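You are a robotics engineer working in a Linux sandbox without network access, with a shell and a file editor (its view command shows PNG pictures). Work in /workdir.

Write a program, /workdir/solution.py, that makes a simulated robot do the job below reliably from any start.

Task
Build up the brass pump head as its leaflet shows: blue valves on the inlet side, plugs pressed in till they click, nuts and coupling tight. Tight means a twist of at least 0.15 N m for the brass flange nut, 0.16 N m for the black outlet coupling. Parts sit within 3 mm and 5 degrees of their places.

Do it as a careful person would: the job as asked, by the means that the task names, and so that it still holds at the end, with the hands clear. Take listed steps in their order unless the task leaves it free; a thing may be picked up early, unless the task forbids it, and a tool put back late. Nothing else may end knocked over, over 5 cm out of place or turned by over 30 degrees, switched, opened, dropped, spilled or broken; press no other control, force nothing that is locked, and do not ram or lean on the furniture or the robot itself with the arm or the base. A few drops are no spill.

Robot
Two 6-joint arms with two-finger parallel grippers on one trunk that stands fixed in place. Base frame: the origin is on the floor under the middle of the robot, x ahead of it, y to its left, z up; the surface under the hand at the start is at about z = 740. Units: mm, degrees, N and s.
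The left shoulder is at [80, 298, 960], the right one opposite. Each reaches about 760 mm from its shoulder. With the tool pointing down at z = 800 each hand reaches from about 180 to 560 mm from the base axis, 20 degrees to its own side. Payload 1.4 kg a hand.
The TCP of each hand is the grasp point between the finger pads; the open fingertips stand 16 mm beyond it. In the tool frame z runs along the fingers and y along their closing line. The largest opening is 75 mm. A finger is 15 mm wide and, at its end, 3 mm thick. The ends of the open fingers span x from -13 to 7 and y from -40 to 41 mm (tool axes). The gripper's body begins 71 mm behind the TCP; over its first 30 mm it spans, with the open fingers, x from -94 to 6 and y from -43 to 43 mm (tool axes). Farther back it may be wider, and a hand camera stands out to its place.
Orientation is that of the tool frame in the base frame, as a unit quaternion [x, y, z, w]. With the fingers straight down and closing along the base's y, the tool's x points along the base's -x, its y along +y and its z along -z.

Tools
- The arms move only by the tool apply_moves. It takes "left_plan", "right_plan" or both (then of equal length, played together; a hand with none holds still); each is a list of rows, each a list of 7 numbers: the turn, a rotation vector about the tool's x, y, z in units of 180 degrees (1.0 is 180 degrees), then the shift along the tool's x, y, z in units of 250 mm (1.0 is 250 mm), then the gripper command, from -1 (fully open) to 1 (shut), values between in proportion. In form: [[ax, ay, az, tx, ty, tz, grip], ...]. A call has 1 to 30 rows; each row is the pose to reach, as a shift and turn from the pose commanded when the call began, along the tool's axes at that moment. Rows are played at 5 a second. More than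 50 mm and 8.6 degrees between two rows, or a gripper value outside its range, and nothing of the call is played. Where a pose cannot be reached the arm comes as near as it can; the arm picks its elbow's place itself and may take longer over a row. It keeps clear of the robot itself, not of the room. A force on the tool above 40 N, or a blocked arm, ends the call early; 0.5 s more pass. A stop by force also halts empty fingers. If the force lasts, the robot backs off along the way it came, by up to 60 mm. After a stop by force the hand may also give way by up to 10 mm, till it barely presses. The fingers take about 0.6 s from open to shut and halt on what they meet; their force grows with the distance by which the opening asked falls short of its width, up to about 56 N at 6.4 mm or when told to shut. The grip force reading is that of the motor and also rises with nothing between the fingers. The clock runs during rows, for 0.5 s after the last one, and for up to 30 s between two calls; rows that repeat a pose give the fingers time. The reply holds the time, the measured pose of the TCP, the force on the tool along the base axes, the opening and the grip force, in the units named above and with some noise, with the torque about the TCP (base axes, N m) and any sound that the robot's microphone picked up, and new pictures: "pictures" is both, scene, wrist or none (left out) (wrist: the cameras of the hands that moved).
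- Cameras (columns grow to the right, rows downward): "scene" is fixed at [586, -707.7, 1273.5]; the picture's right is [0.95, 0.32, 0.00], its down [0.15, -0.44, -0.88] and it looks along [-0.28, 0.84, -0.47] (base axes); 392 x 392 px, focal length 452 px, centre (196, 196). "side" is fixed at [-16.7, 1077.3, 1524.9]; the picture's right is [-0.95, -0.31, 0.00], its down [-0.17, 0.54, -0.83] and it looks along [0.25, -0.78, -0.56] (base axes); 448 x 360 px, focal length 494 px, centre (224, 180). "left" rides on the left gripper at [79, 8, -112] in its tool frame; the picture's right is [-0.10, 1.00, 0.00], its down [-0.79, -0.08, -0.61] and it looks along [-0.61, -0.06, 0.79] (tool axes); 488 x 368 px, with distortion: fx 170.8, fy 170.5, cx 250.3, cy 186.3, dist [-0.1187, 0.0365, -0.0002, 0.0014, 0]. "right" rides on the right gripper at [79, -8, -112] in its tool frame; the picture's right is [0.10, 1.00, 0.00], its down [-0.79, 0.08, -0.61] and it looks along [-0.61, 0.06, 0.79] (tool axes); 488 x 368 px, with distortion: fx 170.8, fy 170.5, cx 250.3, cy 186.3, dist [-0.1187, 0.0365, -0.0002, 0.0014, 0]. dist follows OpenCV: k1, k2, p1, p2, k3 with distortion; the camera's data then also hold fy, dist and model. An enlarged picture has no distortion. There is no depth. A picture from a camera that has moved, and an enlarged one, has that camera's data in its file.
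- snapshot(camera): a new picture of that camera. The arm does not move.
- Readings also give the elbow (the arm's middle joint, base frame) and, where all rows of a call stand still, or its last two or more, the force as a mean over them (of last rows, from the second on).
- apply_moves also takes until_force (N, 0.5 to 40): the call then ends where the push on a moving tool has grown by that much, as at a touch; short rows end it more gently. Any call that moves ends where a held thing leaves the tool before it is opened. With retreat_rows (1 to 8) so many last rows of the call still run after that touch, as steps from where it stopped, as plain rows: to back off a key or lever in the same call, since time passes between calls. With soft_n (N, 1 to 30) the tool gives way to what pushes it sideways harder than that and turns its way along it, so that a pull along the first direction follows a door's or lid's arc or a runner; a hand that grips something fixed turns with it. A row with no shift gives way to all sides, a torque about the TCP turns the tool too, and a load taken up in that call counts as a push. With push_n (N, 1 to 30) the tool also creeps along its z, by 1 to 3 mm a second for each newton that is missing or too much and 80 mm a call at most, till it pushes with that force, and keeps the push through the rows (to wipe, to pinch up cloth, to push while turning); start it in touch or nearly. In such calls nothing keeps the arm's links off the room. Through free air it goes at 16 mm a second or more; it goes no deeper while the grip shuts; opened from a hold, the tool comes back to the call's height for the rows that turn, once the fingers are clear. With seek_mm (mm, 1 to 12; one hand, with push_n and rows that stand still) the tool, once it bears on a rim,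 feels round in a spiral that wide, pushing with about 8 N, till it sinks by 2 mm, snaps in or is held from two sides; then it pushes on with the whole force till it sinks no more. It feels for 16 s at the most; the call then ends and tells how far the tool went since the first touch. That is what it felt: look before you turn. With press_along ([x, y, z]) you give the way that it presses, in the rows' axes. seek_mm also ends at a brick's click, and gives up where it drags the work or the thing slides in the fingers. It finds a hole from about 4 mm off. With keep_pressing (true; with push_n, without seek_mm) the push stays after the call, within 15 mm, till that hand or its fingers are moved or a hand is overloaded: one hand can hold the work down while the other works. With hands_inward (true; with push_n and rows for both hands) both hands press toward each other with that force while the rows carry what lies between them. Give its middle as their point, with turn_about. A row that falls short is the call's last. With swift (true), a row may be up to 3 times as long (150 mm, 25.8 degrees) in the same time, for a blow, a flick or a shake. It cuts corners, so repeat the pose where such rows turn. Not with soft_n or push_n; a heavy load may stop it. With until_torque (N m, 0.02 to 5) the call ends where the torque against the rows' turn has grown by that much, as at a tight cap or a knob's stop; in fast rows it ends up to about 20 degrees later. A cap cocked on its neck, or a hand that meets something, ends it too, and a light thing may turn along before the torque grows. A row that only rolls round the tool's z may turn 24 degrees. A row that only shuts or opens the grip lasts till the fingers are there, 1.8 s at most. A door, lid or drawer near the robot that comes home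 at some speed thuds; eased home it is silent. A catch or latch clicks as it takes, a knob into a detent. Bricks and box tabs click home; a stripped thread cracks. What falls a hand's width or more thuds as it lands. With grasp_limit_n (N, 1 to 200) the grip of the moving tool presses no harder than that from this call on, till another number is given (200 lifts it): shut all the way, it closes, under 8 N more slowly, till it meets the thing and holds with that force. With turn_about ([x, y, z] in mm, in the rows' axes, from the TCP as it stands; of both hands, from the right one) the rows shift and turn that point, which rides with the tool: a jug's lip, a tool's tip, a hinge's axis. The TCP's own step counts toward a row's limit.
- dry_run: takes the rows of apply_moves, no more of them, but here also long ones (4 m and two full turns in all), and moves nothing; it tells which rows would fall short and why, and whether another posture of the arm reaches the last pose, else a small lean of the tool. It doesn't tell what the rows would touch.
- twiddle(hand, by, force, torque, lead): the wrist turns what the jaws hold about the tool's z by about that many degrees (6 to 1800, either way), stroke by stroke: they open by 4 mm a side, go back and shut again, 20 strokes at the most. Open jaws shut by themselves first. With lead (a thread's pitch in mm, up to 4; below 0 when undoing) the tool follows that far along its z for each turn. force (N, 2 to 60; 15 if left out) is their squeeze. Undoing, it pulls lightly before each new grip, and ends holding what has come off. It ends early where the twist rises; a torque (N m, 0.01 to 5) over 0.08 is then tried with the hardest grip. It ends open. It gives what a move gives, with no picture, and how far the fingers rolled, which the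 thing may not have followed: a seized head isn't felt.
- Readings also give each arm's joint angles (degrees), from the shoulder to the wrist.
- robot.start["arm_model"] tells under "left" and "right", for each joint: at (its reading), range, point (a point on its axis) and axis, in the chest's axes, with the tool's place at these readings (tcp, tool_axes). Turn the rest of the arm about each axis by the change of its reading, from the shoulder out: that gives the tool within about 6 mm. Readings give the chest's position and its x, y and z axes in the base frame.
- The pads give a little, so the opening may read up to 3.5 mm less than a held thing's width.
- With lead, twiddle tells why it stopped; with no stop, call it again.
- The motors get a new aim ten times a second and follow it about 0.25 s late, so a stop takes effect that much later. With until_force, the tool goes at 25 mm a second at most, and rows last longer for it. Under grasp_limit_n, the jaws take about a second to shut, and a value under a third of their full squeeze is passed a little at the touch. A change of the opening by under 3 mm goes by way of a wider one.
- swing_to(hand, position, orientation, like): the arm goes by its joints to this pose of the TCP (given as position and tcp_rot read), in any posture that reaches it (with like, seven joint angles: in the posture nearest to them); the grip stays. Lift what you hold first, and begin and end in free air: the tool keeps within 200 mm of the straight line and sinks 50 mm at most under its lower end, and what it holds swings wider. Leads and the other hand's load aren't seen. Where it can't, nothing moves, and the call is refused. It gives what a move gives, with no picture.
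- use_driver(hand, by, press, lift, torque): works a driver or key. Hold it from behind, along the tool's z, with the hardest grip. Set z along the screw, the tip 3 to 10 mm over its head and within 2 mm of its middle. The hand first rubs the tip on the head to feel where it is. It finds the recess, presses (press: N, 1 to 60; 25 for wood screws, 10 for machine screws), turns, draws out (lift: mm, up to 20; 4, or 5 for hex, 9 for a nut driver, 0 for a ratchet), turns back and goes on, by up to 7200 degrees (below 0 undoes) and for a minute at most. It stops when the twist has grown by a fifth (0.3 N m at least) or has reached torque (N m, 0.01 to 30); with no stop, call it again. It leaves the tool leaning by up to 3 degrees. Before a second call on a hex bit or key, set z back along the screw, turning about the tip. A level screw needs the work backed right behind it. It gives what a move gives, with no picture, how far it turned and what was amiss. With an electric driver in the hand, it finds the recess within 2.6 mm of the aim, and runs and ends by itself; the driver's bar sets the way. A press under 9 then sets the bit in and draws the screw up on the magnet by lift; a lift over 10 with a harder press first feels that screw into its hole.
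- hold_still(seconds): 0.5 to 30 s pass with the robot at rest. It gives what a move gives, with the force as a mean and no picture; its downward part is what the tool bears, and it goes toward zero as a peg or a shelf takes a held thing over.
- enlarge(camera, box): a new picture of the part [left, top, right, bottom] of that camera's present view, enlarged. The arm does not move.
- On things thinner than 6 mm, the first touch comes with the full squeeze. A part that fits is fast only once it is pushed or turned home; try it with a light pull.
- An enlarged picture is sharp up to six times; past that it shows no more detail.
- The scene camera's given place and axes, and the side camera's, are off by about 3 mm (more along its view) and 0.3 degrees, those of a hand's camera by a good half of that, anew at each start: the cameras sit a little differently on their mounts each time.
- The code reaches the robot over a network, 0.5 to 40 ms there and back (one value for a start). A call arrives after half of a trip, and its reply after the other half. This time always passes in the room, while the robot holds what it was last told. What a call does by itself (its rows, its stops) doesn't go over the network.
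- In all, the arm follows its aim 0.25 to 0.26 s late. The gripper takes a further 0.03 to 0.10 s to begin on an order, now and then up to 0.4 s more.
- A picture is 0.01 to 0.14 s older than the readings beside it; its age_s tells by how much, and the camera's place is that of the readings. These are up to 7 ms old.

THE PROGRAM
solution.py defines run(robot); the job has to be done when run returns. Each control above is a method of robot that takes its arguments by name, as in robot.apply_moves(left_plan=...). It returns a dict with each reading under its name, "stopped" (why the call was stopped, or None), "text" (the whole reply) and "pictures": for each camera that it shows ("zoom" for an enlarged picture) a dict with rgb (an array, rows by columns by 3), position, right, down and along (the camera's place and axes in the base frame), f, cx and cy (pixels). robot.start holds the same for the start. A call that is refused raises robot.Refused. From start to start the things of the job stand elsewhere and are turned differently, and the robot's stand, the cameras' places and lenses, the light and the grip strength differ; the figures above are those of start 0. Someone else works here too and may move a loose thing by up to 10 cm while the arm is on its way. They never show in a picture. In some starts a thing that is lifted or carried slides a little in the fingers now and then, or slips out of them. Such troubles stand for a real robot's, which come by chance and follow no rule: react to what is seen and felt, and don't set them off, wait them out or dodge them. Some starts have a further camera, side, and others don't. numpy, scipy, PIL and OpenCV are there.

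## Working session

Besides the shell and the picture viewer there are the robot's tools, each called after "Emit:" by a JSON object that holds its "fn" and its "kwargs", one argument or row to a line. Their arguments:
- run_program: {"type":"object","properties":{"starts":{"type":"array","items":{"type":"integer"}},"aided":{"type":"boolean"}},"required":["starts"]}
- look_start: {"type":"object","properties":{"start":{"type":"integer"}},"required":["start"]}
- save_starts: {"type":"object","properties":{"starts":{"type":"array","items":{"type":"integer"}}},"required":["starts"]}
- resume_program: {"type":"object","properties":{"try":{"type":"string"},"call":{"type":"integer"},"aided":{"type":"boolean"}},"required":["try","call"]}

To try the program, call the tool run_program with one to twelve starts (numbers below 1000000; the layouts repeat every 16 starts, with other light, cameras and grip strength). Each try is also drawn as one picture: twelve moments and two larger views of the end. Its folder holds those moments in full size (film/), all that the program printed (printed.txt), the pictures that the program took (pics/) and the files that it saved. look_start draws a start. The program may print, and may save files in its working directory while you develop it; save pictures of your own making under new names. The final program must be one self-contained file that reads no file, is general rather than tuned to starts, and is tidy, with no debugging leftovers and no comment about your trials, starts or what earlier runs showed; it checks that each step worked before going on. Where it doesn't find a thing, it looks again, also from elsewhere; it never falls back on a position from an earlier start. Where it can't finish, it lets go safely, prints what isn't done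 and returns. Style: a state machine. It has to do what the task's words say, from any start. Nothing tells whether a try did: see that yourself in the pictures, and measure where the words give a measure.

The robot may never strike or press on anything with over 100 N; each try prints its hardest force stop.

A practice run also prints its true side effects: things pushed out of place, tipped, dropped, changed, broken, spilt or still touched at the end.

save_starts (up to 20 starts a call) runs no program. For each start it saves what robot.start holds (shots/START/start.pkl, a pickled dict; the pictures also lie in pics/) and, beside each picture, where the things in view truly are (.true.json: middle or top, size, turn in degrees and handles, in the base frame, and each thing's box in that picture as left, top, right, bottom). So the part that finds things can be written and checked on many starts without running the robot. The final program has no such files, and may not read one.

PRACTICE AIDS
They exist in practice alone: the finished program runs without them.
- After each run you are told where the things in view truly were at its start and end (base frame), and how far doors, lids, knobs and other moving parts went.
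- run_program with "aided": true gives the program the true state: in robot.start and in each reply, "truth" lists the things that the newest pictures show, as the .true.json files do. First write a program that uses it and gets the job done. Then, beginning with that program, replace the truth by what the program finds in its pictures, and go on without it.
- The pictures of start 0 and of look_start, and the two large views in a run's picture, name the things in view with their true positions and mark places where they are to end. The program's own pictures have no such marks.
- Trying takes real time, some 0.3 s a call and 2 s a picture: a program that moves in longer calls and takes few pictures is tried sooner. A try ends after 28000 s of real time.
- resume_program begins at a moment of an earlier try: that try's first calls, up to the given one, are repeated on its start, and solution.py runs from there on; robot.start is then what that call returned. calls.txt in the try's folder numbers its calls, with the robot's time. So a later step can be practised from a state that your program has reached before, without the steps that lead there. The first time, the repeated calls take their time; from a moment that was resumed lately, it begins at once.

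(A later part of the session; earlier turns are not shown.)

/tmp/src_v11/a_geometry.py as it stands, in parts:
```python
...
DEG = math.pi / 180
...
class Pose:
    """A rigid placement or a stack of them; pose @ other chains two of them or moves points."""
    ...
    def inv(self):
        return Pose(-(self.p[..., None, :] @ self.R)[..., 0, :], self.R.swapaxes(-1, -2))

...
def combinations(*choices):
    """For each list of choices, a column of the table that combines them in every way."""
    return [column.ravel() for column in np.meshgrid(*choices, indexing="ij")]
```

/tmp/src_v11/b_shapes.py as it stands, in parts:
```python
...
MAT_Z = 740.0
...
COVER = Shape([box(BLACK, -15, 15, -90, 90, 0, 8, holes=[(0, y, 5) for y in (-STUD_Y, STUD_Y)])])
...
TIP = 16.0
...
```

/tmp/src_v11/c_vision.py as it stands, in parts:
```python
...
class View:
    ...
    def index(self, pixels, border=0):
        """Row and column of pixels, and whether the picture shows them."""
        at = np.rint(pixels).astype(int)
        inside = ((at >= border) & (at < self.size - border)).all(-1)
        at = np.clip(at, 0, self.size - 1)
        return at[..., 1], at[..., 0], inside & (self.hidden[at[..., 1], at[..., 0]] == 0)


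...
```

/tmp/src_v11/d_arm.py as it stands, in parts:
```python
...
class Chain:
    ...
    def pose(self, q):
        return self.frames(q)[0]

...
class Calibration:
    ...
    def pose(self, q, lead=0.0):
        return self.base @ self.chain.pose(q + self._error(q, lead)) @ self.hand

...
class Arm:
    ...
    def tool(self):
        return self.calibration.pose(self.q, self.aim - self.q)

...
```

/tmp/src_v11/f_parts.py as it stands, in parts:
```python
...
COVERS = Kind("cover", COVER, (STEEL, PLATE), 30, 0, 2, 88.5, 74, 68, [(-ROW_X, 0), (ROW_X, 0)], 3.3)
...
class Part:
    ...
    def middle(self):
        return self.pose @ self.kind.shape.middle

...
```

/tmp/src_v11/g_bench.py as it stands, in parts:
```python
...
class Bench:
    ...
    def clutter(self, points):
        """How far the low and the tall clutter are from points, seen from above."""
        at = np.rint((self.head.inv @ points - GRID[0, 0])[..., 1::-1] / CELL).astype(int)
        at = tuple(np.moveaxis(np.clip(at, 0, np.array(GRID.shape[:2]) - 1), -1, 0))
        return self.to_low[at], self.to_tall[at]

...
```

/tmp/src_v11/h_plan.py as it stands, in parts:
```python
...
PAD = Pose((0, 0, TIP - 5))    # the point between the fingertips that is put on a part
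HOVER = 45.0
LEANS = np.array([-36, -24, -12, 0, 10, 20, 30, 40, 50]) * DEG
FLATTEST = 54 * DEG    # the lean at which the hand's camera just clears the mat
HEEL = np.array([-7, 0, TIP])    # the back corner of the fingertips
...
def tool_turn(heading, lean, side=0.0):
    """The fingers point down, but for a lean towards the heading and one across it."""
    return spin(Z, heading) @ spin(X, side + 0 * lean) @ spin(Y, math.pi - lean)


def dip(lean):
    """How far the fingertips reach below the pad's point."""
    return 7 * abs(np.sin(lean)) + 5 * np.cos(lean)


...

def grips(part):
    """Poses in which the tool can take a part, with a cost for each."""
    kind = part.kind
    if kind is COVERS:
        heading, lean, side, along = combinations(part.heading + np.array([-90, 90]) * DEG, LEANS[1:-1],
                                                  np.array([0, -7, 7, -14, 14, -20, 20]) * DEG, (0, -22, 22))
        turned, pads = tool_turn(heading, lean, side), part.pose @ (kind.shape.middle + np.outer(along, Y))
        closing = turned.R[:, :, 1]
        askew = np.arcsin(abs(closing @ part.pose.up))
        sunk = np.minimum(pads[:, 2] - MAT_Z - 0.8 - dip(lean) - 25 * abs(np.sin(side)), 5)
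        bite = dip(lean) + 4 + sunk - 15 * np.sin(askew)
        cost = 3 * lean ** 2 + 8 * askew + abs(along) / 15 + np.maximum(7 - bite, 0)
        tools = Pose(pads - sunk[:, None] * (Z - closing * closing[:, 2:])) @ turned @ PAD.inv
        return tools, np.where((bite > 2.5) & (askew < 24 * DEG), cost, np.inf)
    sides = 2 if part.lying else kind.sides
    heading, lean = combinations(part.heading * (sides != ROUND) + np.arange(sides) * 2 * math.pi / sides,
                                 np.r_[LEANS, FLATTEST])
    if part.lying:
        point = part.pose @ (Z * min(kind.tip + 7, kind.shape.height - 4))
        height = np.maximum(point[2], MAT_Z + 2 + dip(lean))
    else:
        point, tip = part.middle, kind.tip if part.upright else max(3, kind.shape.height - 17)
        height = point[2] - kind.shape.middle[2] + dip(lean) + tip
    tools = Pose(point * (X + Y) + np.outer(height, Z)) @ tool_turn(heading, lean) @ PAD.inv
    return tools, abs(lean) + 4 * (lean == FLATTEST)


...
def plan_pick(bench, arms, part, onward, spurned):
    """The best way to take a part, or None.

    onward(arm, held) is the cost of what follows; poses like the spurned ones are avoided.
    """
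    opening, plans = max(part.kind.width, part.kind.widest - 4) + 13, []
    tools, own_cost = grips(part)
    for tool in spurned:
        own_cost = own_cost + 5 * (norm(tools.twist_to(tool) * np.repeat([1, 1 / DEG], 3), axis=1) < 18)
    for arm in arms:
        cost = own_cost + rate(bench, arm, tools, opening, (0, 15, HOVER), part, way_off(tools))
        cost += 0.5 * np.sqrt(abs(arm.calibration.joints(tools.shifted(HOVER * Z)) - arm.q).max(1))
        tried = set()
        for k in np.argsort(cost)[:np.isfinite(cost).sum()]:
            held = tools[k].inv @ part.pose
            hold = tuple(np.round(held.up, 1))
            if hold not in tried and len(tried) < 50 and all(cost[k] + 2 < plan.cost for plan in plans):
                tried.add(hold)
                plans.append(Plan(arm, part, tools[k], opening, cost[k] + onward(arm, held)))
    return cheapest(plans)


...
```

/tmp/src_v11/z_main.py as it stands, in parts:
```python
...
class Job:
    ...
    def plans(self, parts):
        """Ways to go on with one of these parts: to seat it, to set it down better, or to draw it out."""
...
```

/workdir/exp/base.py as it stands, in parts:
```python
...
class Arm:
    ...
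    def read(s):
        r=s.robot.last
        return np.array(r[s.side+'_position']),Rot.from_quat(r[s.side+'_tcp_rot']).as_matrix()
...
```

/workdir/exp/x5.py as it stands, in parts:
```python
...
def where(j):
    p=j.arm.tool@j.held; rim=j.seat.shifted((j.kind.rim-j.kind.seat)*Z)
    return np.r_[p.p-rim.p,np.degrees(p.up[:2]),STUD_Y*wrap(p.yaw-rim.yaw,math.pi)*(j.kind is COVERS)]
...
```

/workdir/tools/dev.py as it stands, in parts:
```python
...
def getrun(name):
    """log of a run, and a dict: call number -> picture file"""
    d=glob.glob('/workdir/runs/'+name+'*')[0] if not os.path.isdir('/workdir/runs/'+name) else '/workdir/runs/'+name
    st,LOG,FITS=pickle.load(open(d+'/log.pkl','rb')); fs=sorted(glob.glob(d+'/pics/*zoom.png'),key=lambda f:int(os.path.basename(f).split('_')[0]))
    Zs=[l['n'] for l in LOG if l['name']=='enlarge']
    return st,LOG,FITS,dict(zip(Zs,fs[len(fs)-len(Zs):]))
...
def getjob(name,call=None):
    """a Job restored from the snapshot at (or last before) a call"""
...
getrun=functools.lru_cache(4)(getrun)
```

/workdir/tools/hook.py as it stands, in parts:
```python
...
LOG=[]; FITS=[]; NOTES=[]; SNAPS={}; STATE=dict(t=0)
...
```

```bash
cd /workdir && cat src/d_arm.py && cat tools/hook.py && cat tools/dev.py 2>/dev/null | head -80; ls tools exp
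```

```text
# ----------------------------------------------------------------------------------------------
# The arms. Their joints are: azimuth, shoulder, elbow, wrist pitch, wrist side and roll.
# ----------------------------------------------------------------------------------------------

AZIMUTH, SHOULDER, ELBOW, PITCH, SIDE, ROLL = range(6)
AXES = (Z, Y, Y, Y, X, Z)
LINKS = np.array([(20, 0, 0), (0, 0, 264), (-60, 0, 245), (0, 0, 74), (0, 0, 0), (44, 0, 166.3)])
LOWEST = np.array([-140, -85, 24, -87, -80, -117]) * DEG
HIGHEST = np.array([140, 115, 172, 87, 80, 117]) * DEG
FASTEST = np.array([9, 4.5, 5.5, 12, 9, 24]) * DEG             # for a row, lest the arm be left swinging
FRICTION = np.array([0.3, 0.27, 0.3, 0.6, 0.7, 0.8]) * DEG     # how far an aim must lead its joint,
LOAD_FRICTION = np.array([0, 0.27, 0.22, 0.6, 0.4, 0]) * DEG   # and more for each 100 mm of lever
BALANCE = np.array([0, -0.2, -0.1, -0.1, 0, 0]) * DEG          # the lead at which a joint is at ease
STIFFNESS = np.array([80, 80, 80, 10, 10, 10]) * 1000.0        # N mm for each radian of lead
SIDE_READING = np.array([0, 0, 0, 0, 90, 0])                   # what a straight wrist reads
OPEN = 75.0


class Mishap(Exception):
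    """A step didn't go as it should."""


class Chain:
    """An arm's nominal kinematics, for one set of joint angles or a stack of them."""

    def __init__(self, foot):
        self.foot = np.asarray(foot, float)

    def frames(self, q):
        """The tool's pose, and each joint's axis with a point on it."""
        frame, axes, points = Pose(self.foot), [], []
        for angle, axis, link in zip(np.moveaxis(q, -1, 0), AXES, LINKS):
            frame = frame @ spin(axis, angle)
            axes.append(frame.R @ axis)
            points.append(frame.p)
            frame = frame @ Pose(link)
        return frame, np.stack(axes, -2), np.stack(points, -2)

    def pose(self, q):
        return self.frames(q)[0]

    def jacobian(self, q, point=(0, 0, 0)):
        """How a point of the tool moves and the tool turns with each joint, in the base's axes."""
        tool, axes, points = self.frames(q)
        return np.r_[np.cross(axes, tool @ point - points).T, axes.T]

    def levers(self, q, point=(-20, 0, -100)):
        """The lever about each joint of the hand's weight, or one at another point, in units of 100 mm."""
        tool, axes, points = self.frames(q)
        return (np.cross(Z, (tool @ point)[..., None, :] - points) * axes).sum(-1) / 100

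    def give(self, q, point, force):
        """How far the joints give under a weight at a point of the tool."""
        return 100 * self.levers(q, point) * force / STIFFNESS

    def friction(self, q):
        return FRICTION + LOAD_FRICTION * abs(self.levers(q))

    def joints(self, tool):
        """The angles that give a pose; where it is too far, the elbow's is below its range."""
        wrist = tool @ -LINKS[ROLL] - self.foot
        azimuth = np.arctan2(wrist[..., 1], wrist[..., 0])
        R = spin(Z, -azimuth).R @ tool.R
        pitch = np.arctan2(R[..., 0, 2], R[..., 2, 2]) % (2 * math.pi)
        out = norm(wrist[..., :2], axis=-1) - LINKS[AZIMUTH, 0] - LINKS[PITCH, 2] * np.sin(pitch)
        up = wrist[..., 2] - LINKS[PITCH, 2] * np.cos(pitch)
        upper, fore = norm(LINKS[SHOULDER]), norm(LINKS[ELBOW])
        bend = np.arccos(np.clip((out ** 2 + up ** 2 - upper ** 2 - fore ** 2) / (2 * upper * fore), -1, 1))
        shoulder = np.arctan2(out, up) - np.arctan2(fore * np.sin(bend), upper + fore * np.cos(bend))
        elbow = bend - math.atan2(LINKS[ELBOW, 0], LINKS[ELBOW, 2])
        return np.stack([azimuth, shoulder, elbow, pitch - shoulder - elbow,
                         -np.arcsin(np.clip(R[..., 1, 2], -1, 1)), np.arctan2(R[..., 1, 0], R[..., 1, 1])], -1)


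def slack(q):
    """How far joint angles are inside their ranges."""
    return np.minimum(q - LOWEST, HIGHEST - q).min(-1)


class Calibration:
    """What lies between an arm's readings and its hand's true pose, learned by a Kalman filter.

    The state's rows are the joints' offsets, play and sag, a twist of the arm's foot, one of the
    hand, and a remainder that holds only near the posture in which it was seen.
    """

    def __init__(self, chain):
        self.chain, self.seen_at = chain, np.zeros(6)
        self.state = np.zeros((6, 6))
        self.state[1] = np.array([-0.19, -0.11, -0.03, -0.09, -0.15, -0.15]) * DEG
        self.state[2] = np.array([0, 0.07, 0, 0.7, 0.4, 0.35]) * DEG
        self.remainder = spread(0.7, 0.2)
        self.covariance = np.diag(np.r_[
            (np.array([0.7, 0.7, 0.7, 2, 2, 3] + [0.03] * 6 + [0.01, 0.1, 0.1, 0.2, 0.2, 0.5]) * DEG) ** 2,
            np.diag(spread([7, 7, 3], 0.5)), np.diag(spread(2, 0.4)), np.diag(self.remainder)])

    def _causes(self, q, lead):
        return np.array([np.ones_like(q), np.clip(lead / self.chain.friction(q), -1, 1), self.chain.levers(q)])

    def _error(self, q, lead):
        return np.einsum("c...j,cj->...j", self._causes(q, lead), self.state[:3])

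    @property
    def base(self):
        return Pose(self.chain.foot).twisted(self.state[3]) @ Pose(-self.chain.foot)

    @property
    def hand(self):
        return Pose().twisted(self.state[4] + self.state[5])

    def pose(self, q, lead=0.0):
        return self.base @ self.chain.pose(q + self._error(q, lead)) @ self.hand

    def joints(self, tool):
        q = self.chain.joints(self.base.inv @ tool @ self.hand.inv)
        return q - self._error(q, 0.0)

    def _jacobian(self, q, lead):
        tool = self.chain.pose(q)
        by_joint = np.kron(np.eye(2), tool.R.T) @ self.chain.jacobian(q)
        return np.hstack([by_joint * cause for cause in self._causes(q, lead)]
                         + [(tool.inv @ Pose(self.chain.foot)).adjoint, np.eye(6), np.eye(6)])

    def doubt(self, q, lead):
        """Moves the filter on to this posture and gives the covariance of the hand's twist."""
        keep = math.exp(-norm(q - self.seen_at) / (25 * DEG) - 0.03)
        self.seen_at = q
        self.state[5] *= keep
        self.covariance[30:] *= keep
        self.covariance[:, 30:] *= keep
        self.covariance[30:, 30:] += (1 - keep ** 2) * self.remainder
        jacobian = self._jacobian(q, lead)
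        return jacobian @ self.covariance @ jacobian.T

    def learn(self, q, lead, tool, information, pull):
        """Takes in a sighting of the hand at the pose tool."""
        jacobian = self._jacobian(q, lead)
        self.covariance = np.linalg.inv(np.linalg.inv(self.covariance) + jacobian.T @ information @ jacobian)
        change = self.covariance @ jacobian.T @ (information @ self.pose(q, lead).twist_to(tool) + pull)
        self.state += change.reshape(6, 6)


def row_counts(poses):
    """How many rows each step along a stack of poses takes at full speed."""
    steps = poses[:-1].twist_to(poses[1:])
    return np.maximum(norm(steps[:, :3], axis=1) / 48, norm(steps[:, 3:], axis=1) / (8.3 * DEG))


class Arm:
    """One arm with its gripper and camera. q holds its read joint angles, aim the commanded ones."""

    def __init__(self, robot, side):
        self.robot, self.side = robot, side
        model = robot.start["arm_model"][side]
        mirror = model["axis"][0][2]
        self.signs = np.array([mirror, 1, 1, 1, mirror, mirror])
        self.chain = Chain(np.r_[model["point"][0][:2], 0] + np.round(robot.start["chest position"]))
        self.calibration = Calibration(self.chain)
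        self.lens = robot.start["pictures"][side]
        self.tint = mat_hue(hues(self.lens["rgb"]))
        self.aim = self._angles(model["at"])
        self.mount = self.chain.pose(self.aim).inv @ camera_pose(self.lens)
        self.opening, self.weight, self.heard = OPEN, 0.0, ""
        self.rest = np.array([math.copysign(50, self.chain.foot[1]), 0, 100, 75, 0, 0]) * DEG
        self._take(robot.start)

    def _angles(self, reading):
        return (np.delete(reading, 2) - SIDE_READING) * self.signs * DEG

    def _take(self, reply):
        q = self._angles(reply[self.side + "_joint angles"])
        jacobian = self.chain.jacobian(q)[:3]
        miss = reply[self.side + "_position"] - self.chain.pose(q).p
        self.q = q + jacobian.T @ np.linalg.solve(jacobian @ jacobian.T + 200 ** 2 * np.eye(3), miss)
        self.width, self.squeeze = reply[self.side + "_width"], reply[self.side + "_finger_force"]
        self.force = np.array(reply[self.side + "_wrist_force"])
        self.torque = np.array(reply[self.side + "_ft_torque"])
        self.heard += str(reply.get("heard", ""))

    @property
    def tool(self):
        return self.calibration.pose(self.q, self.aim - self.q)

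    @property
    def resting(self):
        return abs(self.q - self.rest).max() < 5 * DEG

    @property
    def clicked(self):
        return "snap" in self.heard or "click" in self.heard

    @property
    def friction(self):
        return self.chain.friction(self.q)

    def balanced(self, q):
        """The aims that keep the joints at ease at these angles, with what the hand carries."""
        return q + BALANCE - self.chain.give(q, (0, 0, TIP - 10), self.weight)

    @property
    def lead(self):
        return self.aim - self.balanced(self.q)

    def play(self, aims, opening=None, **options):
        """Sends the joints' aims as rows; tells whether a stop on torque ended them."""
        self.opening = self.opening if opening is None else opening
        aims = np.r_[[self.aim], aims]
        counts = np.ceil(1.02 * row_counts(self.chain.pose(aims)) + 1e-6).astype(int)
        aims = np.concatenate([np.linspace(a, b, n + 1)[1:] for a, b, n in zip(aims, aims[1:], counts)])
        for part in np.array_split(aims, math.ceil(len(aims) / 30)):
            steps = self.chain.pose(self.aim).twist_to(self.chain.pose(part))
            rows = np.c_[steps[:, 3:] / math.pi, steps[:, :3] / 250, np.full(len(part), 1 - 2 * self.opening / OPEN)]
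            reply = self.robot.apply_moves(**{self.side + "_plan": rows.tolist()}, **options)
            self._take(reply)
            self.aim = part[-1]
            if reply["stopped"] or "short by" in reply["text"]:
                self.aim = self.balanced(self.q)
                self.anchor()
            if not reply["stopped"] and abs(self.aim - part[-1]).max() > 5 * DEG:
                raise Mishap(f"the {self.side} arm didn't get there")
            if reply["stopped"] and "torque" not in reply["stopped"]:
                raise Mishap(f"the {self.side} arm was stopped: {reply['stopped']}")
            if reply["stopped"]:
                return True
        return False

    def anchor(self):
        """Sets the aim outright, for rows count from it and a stop leaves it unknown."""
        tool = self.chain.pose(self.aim)
        reading = np.insert(self.aim * self.signs / DEG + SIDE_READING, 2, 0)
        try:
            self._take(self.robot.swing_to(hand=self.side, position=tool.p.tolist(), like=reading.tolist(),
                                           orientation=Rotation.from_matrix(tool.R).as_quat().tolist()))
        except self.robot.Refused:
            self.aim = self.q

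    @property
    def eased(self):
        """An aim close to the present one at which no joint is about to slip."""
        return self.balanced(self.q) + np.clip(self.lead, -0.4 * self.friction, 0.4 * self.friction)

    def bearing_down(self, q, point, force):
        """The aim at which a point of the tool presses down with a force."""
        return q + BALANCE + self.chain.give(q, point, force) + self.chain.friction(q) * (np.arange(6) == SHOULDER)

    def follow(self, path, speed=0.9, rest=0):
        """Moves along joint angles, with each aim leading its joint by as much as friction needs."""
        path = np.r_[[self.q], path]
        rows = np.maximum(row_counts(self.chain.pose(path)), (abs(np.diff(path, axis=0)) / FASTEST).max(1))
        along = np.r_[0, np.cumsum(rows + 1e-9)]
        count = math.ceil(along[-1] / speed) + 2
        pace = np.minimum(np.minimum(np.arange(count, 0, -1), np.arange(count) + 1), 3)
        stops = np.cumsum(pace) / pace.sum() * along[-1]
        at, way, aims = self.q, np.zeros(6), []
        for q in np.transpose([np.interp(stops, along, angles) for angles in path.T]):
            moves = ((q - at) * way > 0) | (abs(q - at) > 0.1 * DEG)
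            at, way = np.where(moves, q, at), np.where(moves, np.sign(q - at), way)
            aims.append(self.balanced(at) + self.chain.friction(at) * way)
        self.play(aims + aims[-1:] * rest)

    def glide(self, tool, speed=0.3, rest=0):
        """Moves the tool straight to a pose, or as far towards it as the joints allow."""
        path = self.calibration.joints(self.tool.twisted(np.outer(np.linspace(0, 1, 9)[1:], self.tool.twist_to(tool))))
        path = path[np.minimum.accumulate(slack(path)) > min(1 * DEG, slack(self.q) - 0.5 * DEG)]
        if len(path):
            self.follow(path, speed, rest)

    def settle(self):
        """Waits till an outstretched arm has stopped swinging."""
        self._take(self.robot.hold_still(seconds=2))

    def grip(self, opening, limit=200):
        """Moves the fingers, and waits till they are there or squeeze something."""
        self.weight = 0.0
        if abs(self.lead).max() > 2 * DEG:
            self.play([self.eased])
        for _ in range(3):
            self.play([self.eased], opening, grasp_limit_n=limit)
            if abs(self.width - opening) < 3 or (not opening and self.squeeze > 18):
                return
        if opening > self.width:    # fingers that can't open mustn't wedge themselves in
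            self.opening = max(self.width - 0.5, 1)

    def look(self, points, least=0.0):
        """An enlarged picture round these points, without the gripper; None if they are out of view."""
        box = picture_box(self.lens, (self.tool @ self.mount).inv @ points, least)
        if box is None:
            return None
        picture = self.robot.enlarge(camera=self.side, box=box)["pictures"]["zoom"]
        self.q = self.chain.joints(camera_pose(picture) @ self.mount.inv)
        to_camera = self.mount.inv.adjoint
        doubt = to_camera @ self.calibration.doubt(self.q, self.aim - self.q) @ to_camera.T
        view = View(picture, self.tint, self.tool @ self.mount, doubt)
        for piece in gripper_pieces(self.width + (7 if self.opening < self.width - 3 else 0)):
            view.hide(self.mount.inv @ piece, 2.0)
        return view

    def learn(self, view, fit, place, doubt=spread(0, 0)):
        """Refines the calibration by the fit of a thing whose place is known, but for this covariance."""
        to_thing = (self.mount @ fit.pose).inv.adjoint
        to_hand = to_thing.T @ np.linalg.inv(np.eye(6) + fit.information @ doubt)
        self.calibration.learn(self.q, self.aim - self.q, place @ (self.mount @ fit.pose).inv,
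                               to_hand @ fit.information @ to_thing, -to_hand @ fit.pull)
        view.pose = self.tool @ self.mount
# ---- development hook (not in the final program)
import pickle, time, traceback, base64, zlib
np.set_printoptions(precision=2, suppress=True, linewidth=200)
LOG=[]; FITS=[]; NOTES=[]; SNAPS={}; STATE=dict(t=0)
def note(*a):
    NOTES.append(f"[{len(LOG)} {STATE['t']:.0f}s] "+' '.join(f'{x:.2f}' if isinstance(x,(float,np.floating)) else ' '.join(str(x).split()).replace('[ ','[').replace(' ]',']') if isinstance(x,np.ndarray) else str(x) for x in a))
def twdeg(t): return np.r_[t[:3],np.degrees(t[3:])]
def peek(robot,c,r=45,cam='scene'):
    lens=robot.start['pictures'].get(cam); b=lens and picture_box(lens,camera_pose(lens).inv@ball(c,r))
    return b and robot.enlarge(camera=cam,box=b)['pictures']['zoom']
class Rec:
    def __init__(s, robot):
        s.r=robot; s.start=robot.start; s.Refused=robot.Refused
        if RESUME:
            pics={c:dict(p,rgb=np.zeros(p['rgb'],np.uint8)) for c,p in RESUME['start']['pictures'].items()}
            s.start={**RESUME['start'],**{k:v for k,v in robot.start.items() if k!='arm_model'},'pictures':pics}
    def __getattr__(s, name):
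        def f(**kw):
            t0=time.time()
            try: rep=getattr(s.r,name)(**kw)
            except s.Refused as e: note('   >> refused',name,e); raise
            d={k:v for k,v in rep.items() if k!='pictures'}; STATE['t']=rep.get('t',STATE['t'])
            d['pictures']={c:{a:b for a,b in p.items() if a!='rgb'} for c,p in rep.get('pictures',{}).items()}
            LOG.append(dict(n=len(LOG)+1,name=name,kw=kw,rep=d,dt=time.time()-t0))
            extra=[l for l in rep['text'].split('\n') if not l.startswith(('t:','left_','right_','chest','left joints allow','right joints allow'))]
            if extra and name not in('enlarge','snapshot','dry_run'): note('   >>',name,' | '.join(extra))
            return rep
        return f
_View_init=View.__init__
def _vi(s,*a,**k): _View_init(s,*a,**k); s.n=len(LOG); LOG[-1]['cam']=(s.pose.p,s.pose.R,s.doubt)
View.__init__=_vi
_fit_edges=fit_edges
def fit_edges(view,shape,start,prior,covariance,*a,**k):
    f=_fit_edges(view,shape,start,prior,covariance,*a,**k)
    name=next((n for n,v in globals().items() if v is shape),'HEAD')
    old=[i for i in range(max(0,len(FITS)-8),len(FITS)) if FITS[i]['n']==view.n and FITS[i]['name']==name]
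    if old and FITS[old[0]]['support']>=f.support: return f
    if old: FITS.pop(old[0])
    FITS.append(dict(n=view.n,name=name,pix=visible_edges(view,shape,f.pose)[1].astype(np.float32),support=f.support,count=f.count,pose=(f.pose.p,f.pose.R),prior=(prior.p,prior.R),cov=covariance,cam=(view.pose.p,view.pose.R),hidden=cv2.imencode('.png',view.hidden)[1]))
    return f
def _wrap(owner,name,after):
    old=getattr(owner,name) if owner else globals()[name]
    def new(*a,**k): r=old(*a,**k); after(r,*a); return r
    setattr(owner,name,new) if owner else globals().__setitem__(name,new)
_wrap(None,'identify',lambda p,v,pt,h,ks:note('  identify',p.kind.name,p.score,p.middle.round(1),'tilt',round(p.pose.tilt/DEG),'heading',round(p.heading/DEG)) if p.score>.45 and (STATE.get('state')!='survey' or p.score<.66 and p.score>.5 or p.pose.tilt>.03 and p.score>.5) else 0)
_wrap(None,'plan_pick',lambda p,*a:note('  plan',*((p.arm.side,p.cost,np.degrees(p.arm.calibration.joints(p.tool)).round(),'lean',round(180-p.tool.tilt/DEG)) if p else (None,))))
_wrap(None,'plan_drag',lambda p,*a:note('  dragplan',*((p.arm.side,p.cost,np.degrees(p.arm.calibration.joints(p.tool)).round(),p.tool@HEEL,p.track[-1]) if p else (None,))))
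_learn=Arm.learn
def _l(s,v,f,*pl):
    t=s.tool; _learn(s,v,f,*pl)
    if norm(s.tool.p-t.p)>1.2 and STATE.get('state')!='survey' or f.support<.6: note('  sight',f.support,f.count,s.tool.p-t.p)
Arm.learn=_l
def _snap(j):
    b=j.bench
    SNAPS[len(LOG)]=dict(head=(b.head.p,b.head.R),parts=[(KINDS.index(p.kind),p.pose.p,p.pose.R,p.score) for p in b.parts],clear=np.packbits(b.clear),steps=[(KINDS.index(s.kind),s.place) for s in j.steps],poses=[s.pose and (s.pose.p,s.pose.R) for s in j.steps],bare=np.packbits(b.bare),tints=[a.tint for a in j.arms],arm=j.arms.index(j.arm),
        arms=[dict(q=a.q,aim=a.aim,opening=a.opening,width=a.width,state=a.calibration.state.copy(),cov=a.calibration.covariance.copy(),seen=a.calibration.seen_at) for a in j.arms],state=STATE['state'])
def _restore(j):
    S=RESUME; b=j.bench=Bench(Pose(*S['head'])); b.parts=[Part(KINDS[k],Pose(p,R),s) for k,p,R,s in S['parts']]
    b.clear=np.unpackbits(S['clear']).reshape(b.clear.shape)>0; b._chart(); left=[(KINDS[k],p) for k,p in S['steps']]
    j.done=[Step(s.kind,s.place,Pose()) for s in j.steps if (s.kind,s.place) not in left]; b.build_up((s.kind,s.place) for s in j.done)
    b.bare=np.unpackbits(S.get('bare',S['clear'])).reshape(b.clear.shape)>0
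    for a,t in zip(j.arms,S.get('tints',())): a.tint=t
    j.steps=[Step(*s,p and Pose(*p)) for s,p in zip(left,S.get('poses',[None]*30))]; j.arm=j.arms[S['arm']]
    for a,d in zip(j.arms,S['arms']):
        a.q,a.aim,a.opening,a.width=d['q'],d['aim'],d['opening'],d['width']; c=a.calibration; c.state,c.covariance,c.seen_at=d['state'],d['cov'],d['seen']
    return State[S['state'].upper()]
def _state(name):
    old=getattr(Job,name)
    def new(j):
        if name=='find_head' and RESUME: return _restore(j)
        STATE['state']=name; STATE['job']=j
        if name in('choose','grasp','drag','recover','engage') and j.bench: _snap(j)
        if STATE['t']>globals().get("CAP",2900) and name!='finish': note('TIME CAP'); return State.FINISH
        if name not in('screw','regrip','align','insert','release','check'): note(name.upper(),*((j.kind.name,j.step.place) if name=='choose' and j.steps else ()))
        try: r=old(j)
        except (Mishap,j.robot.Refused) as e: note('MISHAP',e); raise
        if name=='survey': note('  parts',[sum(p.kind is k for p in j.bench.parts) for k in KINDS],j.bench.head.p)
        return r
    setattr(Job,name,new)
for _s in State: _state(_s.name.lower())
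_run=run
def run(robot):
    robot=Rec(robot); t0=time.time(); c0=time.process_time()
    try: _run(robot)
    except BaseException: print(traceback.format_exc()[-1200:]); note(traceback.format_exc())
    finally:
        st={k:v for k,v in robot.start.items() if k!='pictures'}; st['pictures']={c:dict(p,rgb=np.shape(p['rgb'])) for c,p in robot.start['pictures'].items()}
        pickle.dump((st,LOG,FITS),open('log.pkl','wb')); pickle.dump((st,SNAPS),open('snaps.pkl','wb')); open('notes.txt','w').write('\n'.join(NOTES)+'\n')
        print(f"calls {len(LOG)} sim {STATE['t']:.0f} real {time.time()-t0:.0f} cpu {time.process_time()-c0:.0f}")
import sys,glob,os,time
sys.path.insert(0,'/workdir/tools')
from io_ import *
for _f in sorted(glob.glob('/workdir/src/[a-y]_*.py')): exec(compile(open(_f).read(),_f,'exec'))
def draw(view,items,im=None,scale=1):
    im=view.rgb.astype(np.uint8).copy() if im is None else im
    if scale!=1: im=cv2.resize(im,None,fx=scale,fy=scale,interpolation=cv2.INTER_CUBIC)
    for shape,pose,col in items:
        pts,pix,n,s=visible_edges(view,shape,pose)
        for p,nn in zip(pix,n):
            t=np.array([nn[1],-nn[0]])*.7
            a=((p-t+.5)*scale-.5)*16;b=((p+t+.5)*scale-.5)*16
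            cv2.line(im,(int(a[0]),int(a[1])),(int(b[0]),int(b[1])),col,1,cv2.LINE_AA,4)
    return im
def label(im,t,y=12):
    cv2.putText(im,t,(2,y),0,.42,(0,0,0),3);cv2.putText(im,t,(2,y),0,.42,(255,255,0),1); return im
PAL=np.array([[0,110,0],[70,110,160],[220,170,0],[255,0,0],[0,0,255],[0,0,0],[200,200,200],[150,70,30],[0,0,0]],np.float32)
def stuffim(view):
    s=view.stuff.copy(); s[...,STEEL]-=s[...,BLACK]*.7
    im=np.clip(s@PAL,0,255); im[view.hidden>0]=im[view.hidden>0]*.5+[60,0,60]; return im.astype(np.uint8)
def twdeg(t): return np.r_[t[:3],np.degrees(t[3:])]
def oldrun(d):
    """pictures of exp runs matched with their log entries"""
    st,LOG=pickle.load(open(d+'/log.pkl','rb')); fs=sorted(glob.glob(d+'/pics/*zoom.png')); out=[]; last=st; hist=[]
    for l in LOG:
        if 'left_position' in l['rep']: last=l['rep']; hist.append(l)
        if l['name']=='enlarge': out.append(dict(file=fs[len(out)],cam=l['kw']['camera'],rep=last,move=hist[-1] if hist else None))
    return st,out
def getrun(name):
    """log of a run, and a dict: call number -> picture file"""
    d=glob.glob('/workdir/runs/'+name+'*')[0] if not os.path.isdir('/workdir/runs/'+name) else '/workdir/runs/'+name
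    st,LOG,FITS=pickle.load(open(d+'/log.pkl','rb')); fs=sorted(glob.glob(d+'/pics/*zoom.png'),key=lambda f:int(os.path.basename(f).split('_')[0]))
    Zs=[l['n'] for l in LOG if l['name']=='enlarge']
    return st,LOG,FITS,dict(zip(Zs,fs[len(fs)-len(Zs):]))
def truth(s):
    T=json.load(open(glob.glob(f'/workdir/shots/{s%16}/pics/*scene.true.json')[0])); return T if isinstance(T,list) else T['things']
def note(*a): pass

class Fake:
    class Refused(Exception): pass
    def __init__(s,st): s.start=dict(st,pictures={c:dict(p,rgb=np.zeros(p['rgb'],np.uint8)) for c,p in st['pictures'].items()})
def getjob(name,call=None):
    """a Job restored from the snapshot at (or last before) a call"""
    if 'Job' not in globals(): exec(compile(open('/workdir/src/z_main.py').read(),'/workdir/src/z_main.py','exec'),globals())
    st,SN=pickle.load(open('/workdir/runs/'+name+'/snaps.pkl','rb')); S=SN[min(SN) if call is None else max(k for k in SN if k<=call)]
    j=Job(Fake(st)); b=j.bench=Bench(Pose(*S['head'])); b.parts=[Part(KINDS[k],Pose(p,R),s) for k,p,R,s in S['parts']]
    b.clear=np.unpackbits(S['clear']).reshape(b.clear.shape)>0; b._chart(); left=[(KINDS[k],p) for k,p in S['steps']]
    if len(left)>10 or call:
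        j.done=[Step(s.kind,s.place,Pose()) for s in j.steps[:[(s.kind,s.place) for s in j.steps].index(left[0])]]; b.build_up((s.kind,s.place) for s in j.done)
    b.bare=np.unpackbits(S.get('bare',S['clear'])).reshape(b.clear.shape)>0
    j.steps=[Step(*s) for s in left]; j.arm=j.arms[S['arm']]
    for a,d in zip(j.arms,S['arms']):
        a.q,a.aim,a.opening,a.width=d['q'],d['aim'],d['opening'],d['width']; c=a.calibration; c.state,c.covariance,c.seen_at=d['state'],d['cov'],d['seen']
    return j
exec(compile(open('/workdir/src/z_main.py').read(),'/workdir/src/z_main.py','exec'))
np.set_printoptions(precision=2,suppress=True,linewidth=200)
def getview(r,n,w=75):
    st,LOG,FITS,F=getrun(r); l=LOG[n-1]; v=View(dict(l['rep']['pictures']['zoom'],rgb=np.array(Image.open(F[n]).convert('RGB'))),gettint(r,l['kw']['camera']),Pose(*l['cam'][:2]),l['cam'][2])
    m=Pose((79,8 if l['kw']['camera']=='left' else -8,-112),turn(rotvec(np.array([[-.1,1,0],[-.79,-.08,-.61],[-.61,-.06,.79]] if l['kw']['camera']=='left' else [[.1,1,0],[-.79,.08,-.61],[-.61,.06,.79]]).T)))
    for g in gripper_pieces(w): v.hide(m.inv@g,2.)
    v.mount=m
    return v
def mapim(j):
    b=j.bench; im=np.zeros(b.clear.shape+(3,),np.uint8); im[b.clear]=(0,110,0); im[b.to_low<0]=(150,150,150); im[b.to_tall<0]=(200,60,60)
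    for sh,p in b.things()[1:]:
        for s in sh.solids: cv2.polylines(im,[cv2.convexHull(np.rint((b.head.inv@p@s.corners-GRID[0,0])[:,:2]/CELL).astype(np.int32))],True,(255,255,0))
    return np.ascontiguousarray(im[::-1])

_T={}
def gettint(r,cam):
    if (r,cam) not in _T:
        f=glob.glob(f'/workdir/runs/{r}*/pics/000_{cam}.png'); _T[r,cam]=mat_hue(hues(np.array(Image.open(f[0]).convert('RGB')))) if f else MAT_HUE
    return _T[r,cam]
import functools
getrun=functools.lru_cache(4)(getrun)
exp:
D2.pkl
D8.pkl
base.py
heads.pkl
kin.py
mov.py
x0.py
x1.py
x10.py
x11.py
x12.py
x13.py
x14.py
x15.py
x2.py
x3.py
x4.py
x5.py
x6.py
x7.py
x8.py
x9.py

tools:
ba.py
build.py
covtest.py
d8.py
dev.py
ends.py
hook.py
idtest.py
io_.py
mont.py
nuts.py
parts.py
pick.py
raw.py
show.py
sub.py
```

```bash
cd /workdir && python3 - <<'E'
import re
p='src/h_plan.py'; s=open(p).read()
a=s.index('def grips(part):'); b=s.index('    sides = 2 if part.lying else kind.sides')
s=s[:a]+'''def cover_grips(bench, part):
    """Poses in which the tool can take a cover, with a cost for each; its rack may hold up the fingertips."""
    heading, lean, side, along = combinations(part.heading + np.array([-90, 90]) * DEG, LEANS[1:-1],
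                                              np.array([0, -7, 7, -14, 14, -20, 20]) * DEG, (0, -11, 11, -22, 22))
    turned, pads = tool_turn(heading, lean, side), part.pose @ (COVER.middle + np.outer(along, Y))
    closing = turned.R[:, :, 1]
    askew = np.arcsin(abs(closing @ part.pose.up))
    sunk = np.minimum(pads[:, 2] - MAT_Z - 0.8 - dip(lean) - 25 * abs(np.sin(side)), 5)
    tools = Pose(pads - sunk[:, None] * (Z - closing * closing[:, 2:])) @ turned @ PAD.inv
    tips = tools @ np.transpose(combinations((-12, 0, 7), (-23, 23), [TIP]))
    held_up = np.where(bench.clutter(tips)[0] < 5, MAT_Z + RACK - tips[..., 2], 0).max(1).clip(0)
    bite = dip(lean) + 4 + sunk - 15 * np.sin(askew) - held_up
    cost = 3 * lean ** 2 + 8 * askew + abs(along) / 15 + np.maximum(7 - bite, 0)
    return tools, np.where((bite > 2.5) & (askew < 24 * DEG), cost, np.inf)


def grips(part):
    """Poses in which the tool can take any other part, with a cost for each."""
    kind = part.kind
'''+s[b:]
s=s.replace("    tools, own_cost = grips(part)\n","    tools, own_cost = cover_grips(bench, part) if part.kind is COVERS else grips(part)\n")
s=s.replace("HOVER = 45.0\n","HOVER = 45.0\nRACK = 12.0    # the height of the bars on which the covers lie\n")
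open(p,'w').write(s)
E
sed -n 1,123p src/a_geometry.py; grep -n "COVER" src/b_shapes.py
```

```text
"""Builds up the brass pump head: valves, plugs, covers, flange nuts, jetter and outlet coupling.

The head and the parts are found by fitting their shapes to the pictures, and the head serves to
calibrate the arms. The state machine at the end of the file fits one part after the other.
"""

import copy
import math
from contextlib import suppress
from dataclasses import dataclass
from enum import Enum, auto

import cv2
import numpy as np
from scipy.spatial.transform import Rotation

# ----------------------------------------------------------------------------------------------
# Geometry. Lengths are in mm; a twist is a shift and a rotation vector (radians).
# ----------------------------------------------------------------------------------------------

X, Y, Z = np.eye(3)
DEG = math.pi / 180
norm = np.linalg.norm


def unit(v):
    return v / (norm(v, axis=-1, keepdims=True) + 1e-12)


def turn(rotvec):
    return Rotation.from_rotvec(rotvec).as_matrix()


def rotvec(R):
    return Rotation.from_matrix(R).as_rotvec()


def skew(v):
    return np.array([[0, -v[2], v[1]], [v[2], 0, -v[0]], [-v[1], v[0], 0]])


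def wrap(angle, period=2 * math.pi):
    return (angle + period / 2) % period - period / 2


def ring(n, start=0.0):
    angles = start + np.arange(n) * 2 * math.pi / n
    return np.c_[np.cos(angles), np.sin(angles), np.zeros(n)]


def spread(shift, angle):
    """Covariance of a twist from its deviations in mm and degrees (one number or three each)."""
    return np.diag(np.r_[np.ones(3) * shift, np.ones(3) * angle * DEG] ** 2)


class Pose:
    """A rigid placement or a stack of them; pose @ other chains two of them or moves points."""

    def __init__(self, p=(0, 0, 0), R=np.eye(3)):
        self.p, self.R = np.asarray(p, float), np.asarray(R, float)
        if self.p.shape[:-1] != self.R.shape[:-2]:
            self.p, self.R = self.p + 0 * self.R[..., 0], self.R + 0 * self.p[..., None]

    def __matmul__(self, other):
        if isinstance(other, Pose):
            return Pose((self.R @ other.p[..., None])[..., 0] + self.p, self.R @ other.R)
        points = np.asarray(other)
        return points @ self.R.swapaxes(-1, -2) + (self.p if points.ndim == 1 else self.p[..., None, :])

    def __getitem__(self, k):
        return Pose(self.p[k], self.R[k])

    @property
    def inv(self):
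        return Pose(-(self.p[..., None, :] @ self.R)[..., 0, :], self.R.swapaxes(-1, -2))

    @property
    def up(self):
        return self.R[..., 2]

    @property
    def tilt(self):
        return np.arccos(np.clip(self.R[..., 2, 2], -1, 1))

    @property
    def yaw(self):
        return np.arctan2(self.R[..., 1, 0] - self.R[..., 0, 1], self.R[..., 0, 0] + self.R[..., 1, 1])

    @property
    def adjoint(self):
        """Turns a twist in this pose's own axes into one in the outer axes."""
        return np.block([[self.R, skew(self.p) @ self.R], [np.zeros((3, 3)), self.R]])

    def shifted(self, shift):
        return Pose(self.p + shift, self.R)

    def twisted(self, twist):
        return self @ Pose(twist[..., :3], turn(twist[..., 3:]))

    def twist_to(self, other):
        step = self.inv @ other
        return np.concatenate([step.p, rotvec(step.R)], -1)


def spin(axis, angle):
    """The turn about an axis by an angle, or a stack of turns for several angles."""
    return Pose(R=turn(np.multiply.outer(angle, axis)))


def ball(centre, radius):
    """Points all over a sphere."""
    return centre + radius * np.r_[ring(8), [Z, -Z], (ring(8) + Z) * 0.71, (ring(8) - Z) * 0.71]


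def spread_about(pose, pivot, shift, angle):
    """Covariance of a pose's twist, from deviations given in the frame pivot."""
    adjoint = (pose.inv @ pivot).adjoint
    return adjoint @ spread(shift, angle) @ adjoint.T


def combinations(*choices):
    """For each list of choices, a column of the table that combines them in every way."""
    return [column.ravel() for column in np.meshgrid(*choices, indexing="ij")]
183:COVER = Shape([box(BLACK, -15, 15, -90, 90, 0, 8, holes=[(0, y, 5) for y in (-STUD_Y, STUD_Y)])])
```

```bash
cd /workdir && cat > /tmp/g3.py <<'E'
from dev import *
for s in (191,173,125,185,175,95,127,189,201,92,172,110):
    r=f'036_start{s}'; st,LOG,FITS,F=getrun(r); l=[l for l in LOG if 'hov' in l][0]; j=getjob(r,l['n']); b=j.bench
    part=min((p for p in b.parts if p.kind is COVERS),key=lambda p:p.middle[0])
    old=Pose(*l['hov'][3:5])
    print('==',s,part.middle.round(),round(part.pose.tilt/DEG),'h',round(part.heading/DEG),'old',(part.pose.inv@(old@PAD.p)).round(),old.R[:,2])
    t0=time.time()
    p=next(filter(None,j.plans([part])),None)
    if p: print('   new',p.arm.side,round(p.cost,1),'drag' if p.track is not None else 'pick',(part.pose.inv@(p.tool@PAD.p)).round(),p.tool.R[:,2],round(time.time()-t0,1))
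E
./py /tmp/g3.py; grep -H "MISHAP\|DOWN\|width" runs/036*/notes.txt | cut -c6-140 | sed 's/_start/ /; s/notes.txt//' | head -70
```

```text
== 191 [ 196. -157.  752.] 5 h 12 old [ -0. -22.   2.] [-0.24 -0.05 -0.97]
   new right 10.2 pick [  0. -11.   5.] [-0.3   0.35 -0.89] 0.2
== 173 [ 205. -110.  752.] 4 h 174 old [  0. -22.   3.] [-0.26 -0.18 -0.95]
   new left 10.2 pick [ -0. -11.   5.] [-0.26 -0.47 -0.84] 0.2
== 125 [ 201. -108.  756.] 0 h 174 old [  1. -22.   2.] [-0.22  0.2  -0.96]
   new right 8.9 pick [  0. -11.   3.] [-0.27 -0.38 -0.89] 0.2
== 185 [208. -82. 752.] 5 h 4 old [0. 0. 5.] [-0.23 -0.19 -0.96]
   new right 9.5 pick [  0. -11.   5.] [-0.14  0.64 -0.76] 0.3
== 175 [ 198. -156.  752.] 5 h 12 old [ -0. -22.   3.] [-0.27  0.15 -0.95]
   new right 14.8 pick [  1. -22.   7.] [-0.39  0.33 -0.86] 0.2
== 95 [ 193. -149.  752.] 5 h 12 old [  0. -22.   5.] [-0.3   0.35 -0.89]
   new right 11.7 pick [  1. -11.   6.] [-0.32  0.59 -0.74] 0.2
== 127 [ 186. -151.  745.] 0 h 12 old [ -5. -75.  15.] [-0.37  0.   -0.93]
   new right 1.9 drag [ -5. -75.  15.] [-0.37  0.   -0.93] 2.3
== 189 [ 198. -108.  755.] 0 h 173 old [ 0. -0.  2.] [-0.26 -0.18 -0.95]
   new right 8.3 pick [  1. -11.   1.] [-0.24  0.03 -0.97] 0.2
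== 201 [203. -82. 752.] 5 h 4 old [0. 0. 5.] [-0.23 -0.19 -0.96]
   new left 8.8 pick [-0. 11.  4.] [-0.23 -0.19 -0.96] 0.2
== 92 [170.  41. 756.] 6 h 0 old [ -5. -77.  15.] [-0.37  0.   -0.93]
   new right 4.3 drag [ -5. -77.  15.] [-0.37  0.   -0.93] 1.7
== 172 [177.  47. 754.] 5 h 180 old [ 5. 77. 15.] [-0.37  0.   -0.93]
   new right 3.0 drag [ 5. 77. 15.] [-0.37  0.   -0.93] 1.8
== 110 [187.  31. 751.] 33 h -180 old [ -0. -76.  17.] [-0.37  0.   -0.93]
   new left 7.7 drag [ -0. -76.  17.] [-0.37  0.   -0.93] 2.0
036 110/:[74 91s] DOWN [2.29 -1.36 0.26] [0.4 1.9 4.]
036 110/:[96 122s] DOWN [1.54 -1.73 0.43] [0.4 0.6 3.8]
036 110/:[119 152s] DOWN [2.07 -1.57 0.34] [1. 0.7 2.9]
036 110/:[142 183s] DOWN [1.13 -1.8 0.09] [0.6 1. 3.4]
036 110/:[167 219s] DOWN [3.69 -0.13 -0.15] [-0.5 0.1 3.5]
036 110/:[191 250s] DOWN [0.33 -0.72 0.56] [-0.3 -1.1 4.8]
036 110/:[195 251s]   width 29.70
036 125/:[72 78s] DOWN [2.46 -0.38 7.48] [0.5 -0.1 0.7]
036 125/:[76 79s] MISHAP the fingers didn't close on the cover
036 125/:[93 109s] DOWN [3.06 -1.06 0.39] [1.6 1.5 2.8]
036 125/:[117 144s] DOWN [2.9 -1.22 0.59] [1.1 1.5 2.6]
036 125/:[140 178s] DOWN [2.92 -1.26 0.61] [0.5 1.5 1.6]
036 125/:[164 212s] DOWN [2.62 -2.6 0.79] [0.7 0.7 2.9]
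036 125/:[186 244s] DOWN [3.27 -1.03 0.48] [1.1 0.4 2.5]
036 127/:[74 88s] DOWN [-2.69 -1.53 2.83] [0.2 -1.7 3.6]
036 127/:[96 116s] DOWN [2.76 -2.55 0.04] [0.4 -2. 3.2]
036 127/:[100 118s]   width 29.70
036 172/:[72 87s] DOWN [0.89 0.31 0.23] [-0.2 -0.6 2.]
036 172/:[97 120s] DOWN [2.71 0. 0.32] [0.6 -2. 3.]
036 172/:[121 156s] DOWN [2.98 -0.68 0.65] [0.9 0.2 2.4]
036 172/:[145 194s] DOWN [-1.81 -0.17 0.39] [0.4 0.7 3.6]
036 172/:[149 195s]   width 29.80
036 173/:[80 96s] DOWN [5.75 0.45 11.41] [3. 0.2 9.5]
036 173/:[85 98s] MISHAP the fingers didn't close on the cover
036 173/:[101 126s] DOWN [2.79 -0.57 0.55] [0.6 0. 3.1]
036 173/:[129 163s] DOWN [1.53 1.43 1.52] [0.4 -0.1 4.3]
036 173/:[133 165s]   width 29.50
036 175/:[71 81s] DOWN [6.15 0.2 9.87] [0.1 -5.6 20.6]
036 175/:[76 83s] MISHAP the fingers didn't close on the cover
036 175/:[92 112s] DOWN [2.8 0.46 -0.37] [0.7 -1.7 2.9]
036 175/:[114 140s] DOWN [3. -1.32 0.05] [-0.2 -0.8 2.9]
036 175/:[118 142s]   width 29.70
036 185/:[78 89s] DOWN [2.67 1.24 0.79] [0. 0.5 2.4]
036 185/:[82 90s]   width 30.10
036 189/:[69 76s] DOWN [2.92 1.12 1.37] [1.7 -1. 2.3]
036 189/:[73 78s]   width 30.60
036 191/:[73 84s] DOWN [5.9 0.16 11.4] [1.8 -4.8 20.]
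036 191/:[78 87s] MISHAP the fingers didn't close on the cover
036 191/:[93 112s] DOWN [3.96 0.9 -0.18] [1.4 -0.8 3.3]
036 191/:[120 154s] DOWN [3.78 -1.12 -0.07] [0.1 -1.7 2.9]
036 191/:[139 176s] MISHAP the cover doesn't lie as it did
036 191/:[154 196s] DOWN [0.91 -1.36 1.66] [0.9 -1.1 2.9]
036 191/:[158 198s]   width 29.60
036 201/:[76 83s] DOWN [1.42 0.8 2.25] [0.6 0.7 2.1]
036 201/:[80 84s]   width 30.00
036 92/:[74 85s] DOWN [2.44 0.75 1.24] [1.6 -1.3 3.6]
036 92/:[96 120s] DOWN [2.81 0.57 0.82] [1.1 -1.4 2.7]
036 92/:[120 155s] DOWN [2.95 0.24 0.] [1.2 -2.5 2.6]
036 92/:[149 197s] DOWN [2.99 -0.62 0.84] [0.8 0.4 2.8]
036 92/:[174 234s] DOWN [2.13 1.43 0.15] [-1.3 0.7 1.9]
036 92/:[197 264s] DOWN [3.2 1.11 0.81] [0.4 0.4 2.9]
036 95/:[81 90s] DOWN [6.08 0.8 8.16] [0.7 -6.4 16.2]
036 95/:[86 92s] MISHAP the fingers didn't close on the cover
036 95/:[101 112s] DOWN [1.68 0.14 1.09] [0.1 -1. 2.4]
036 95/:[105 114s]   width 29.60
```

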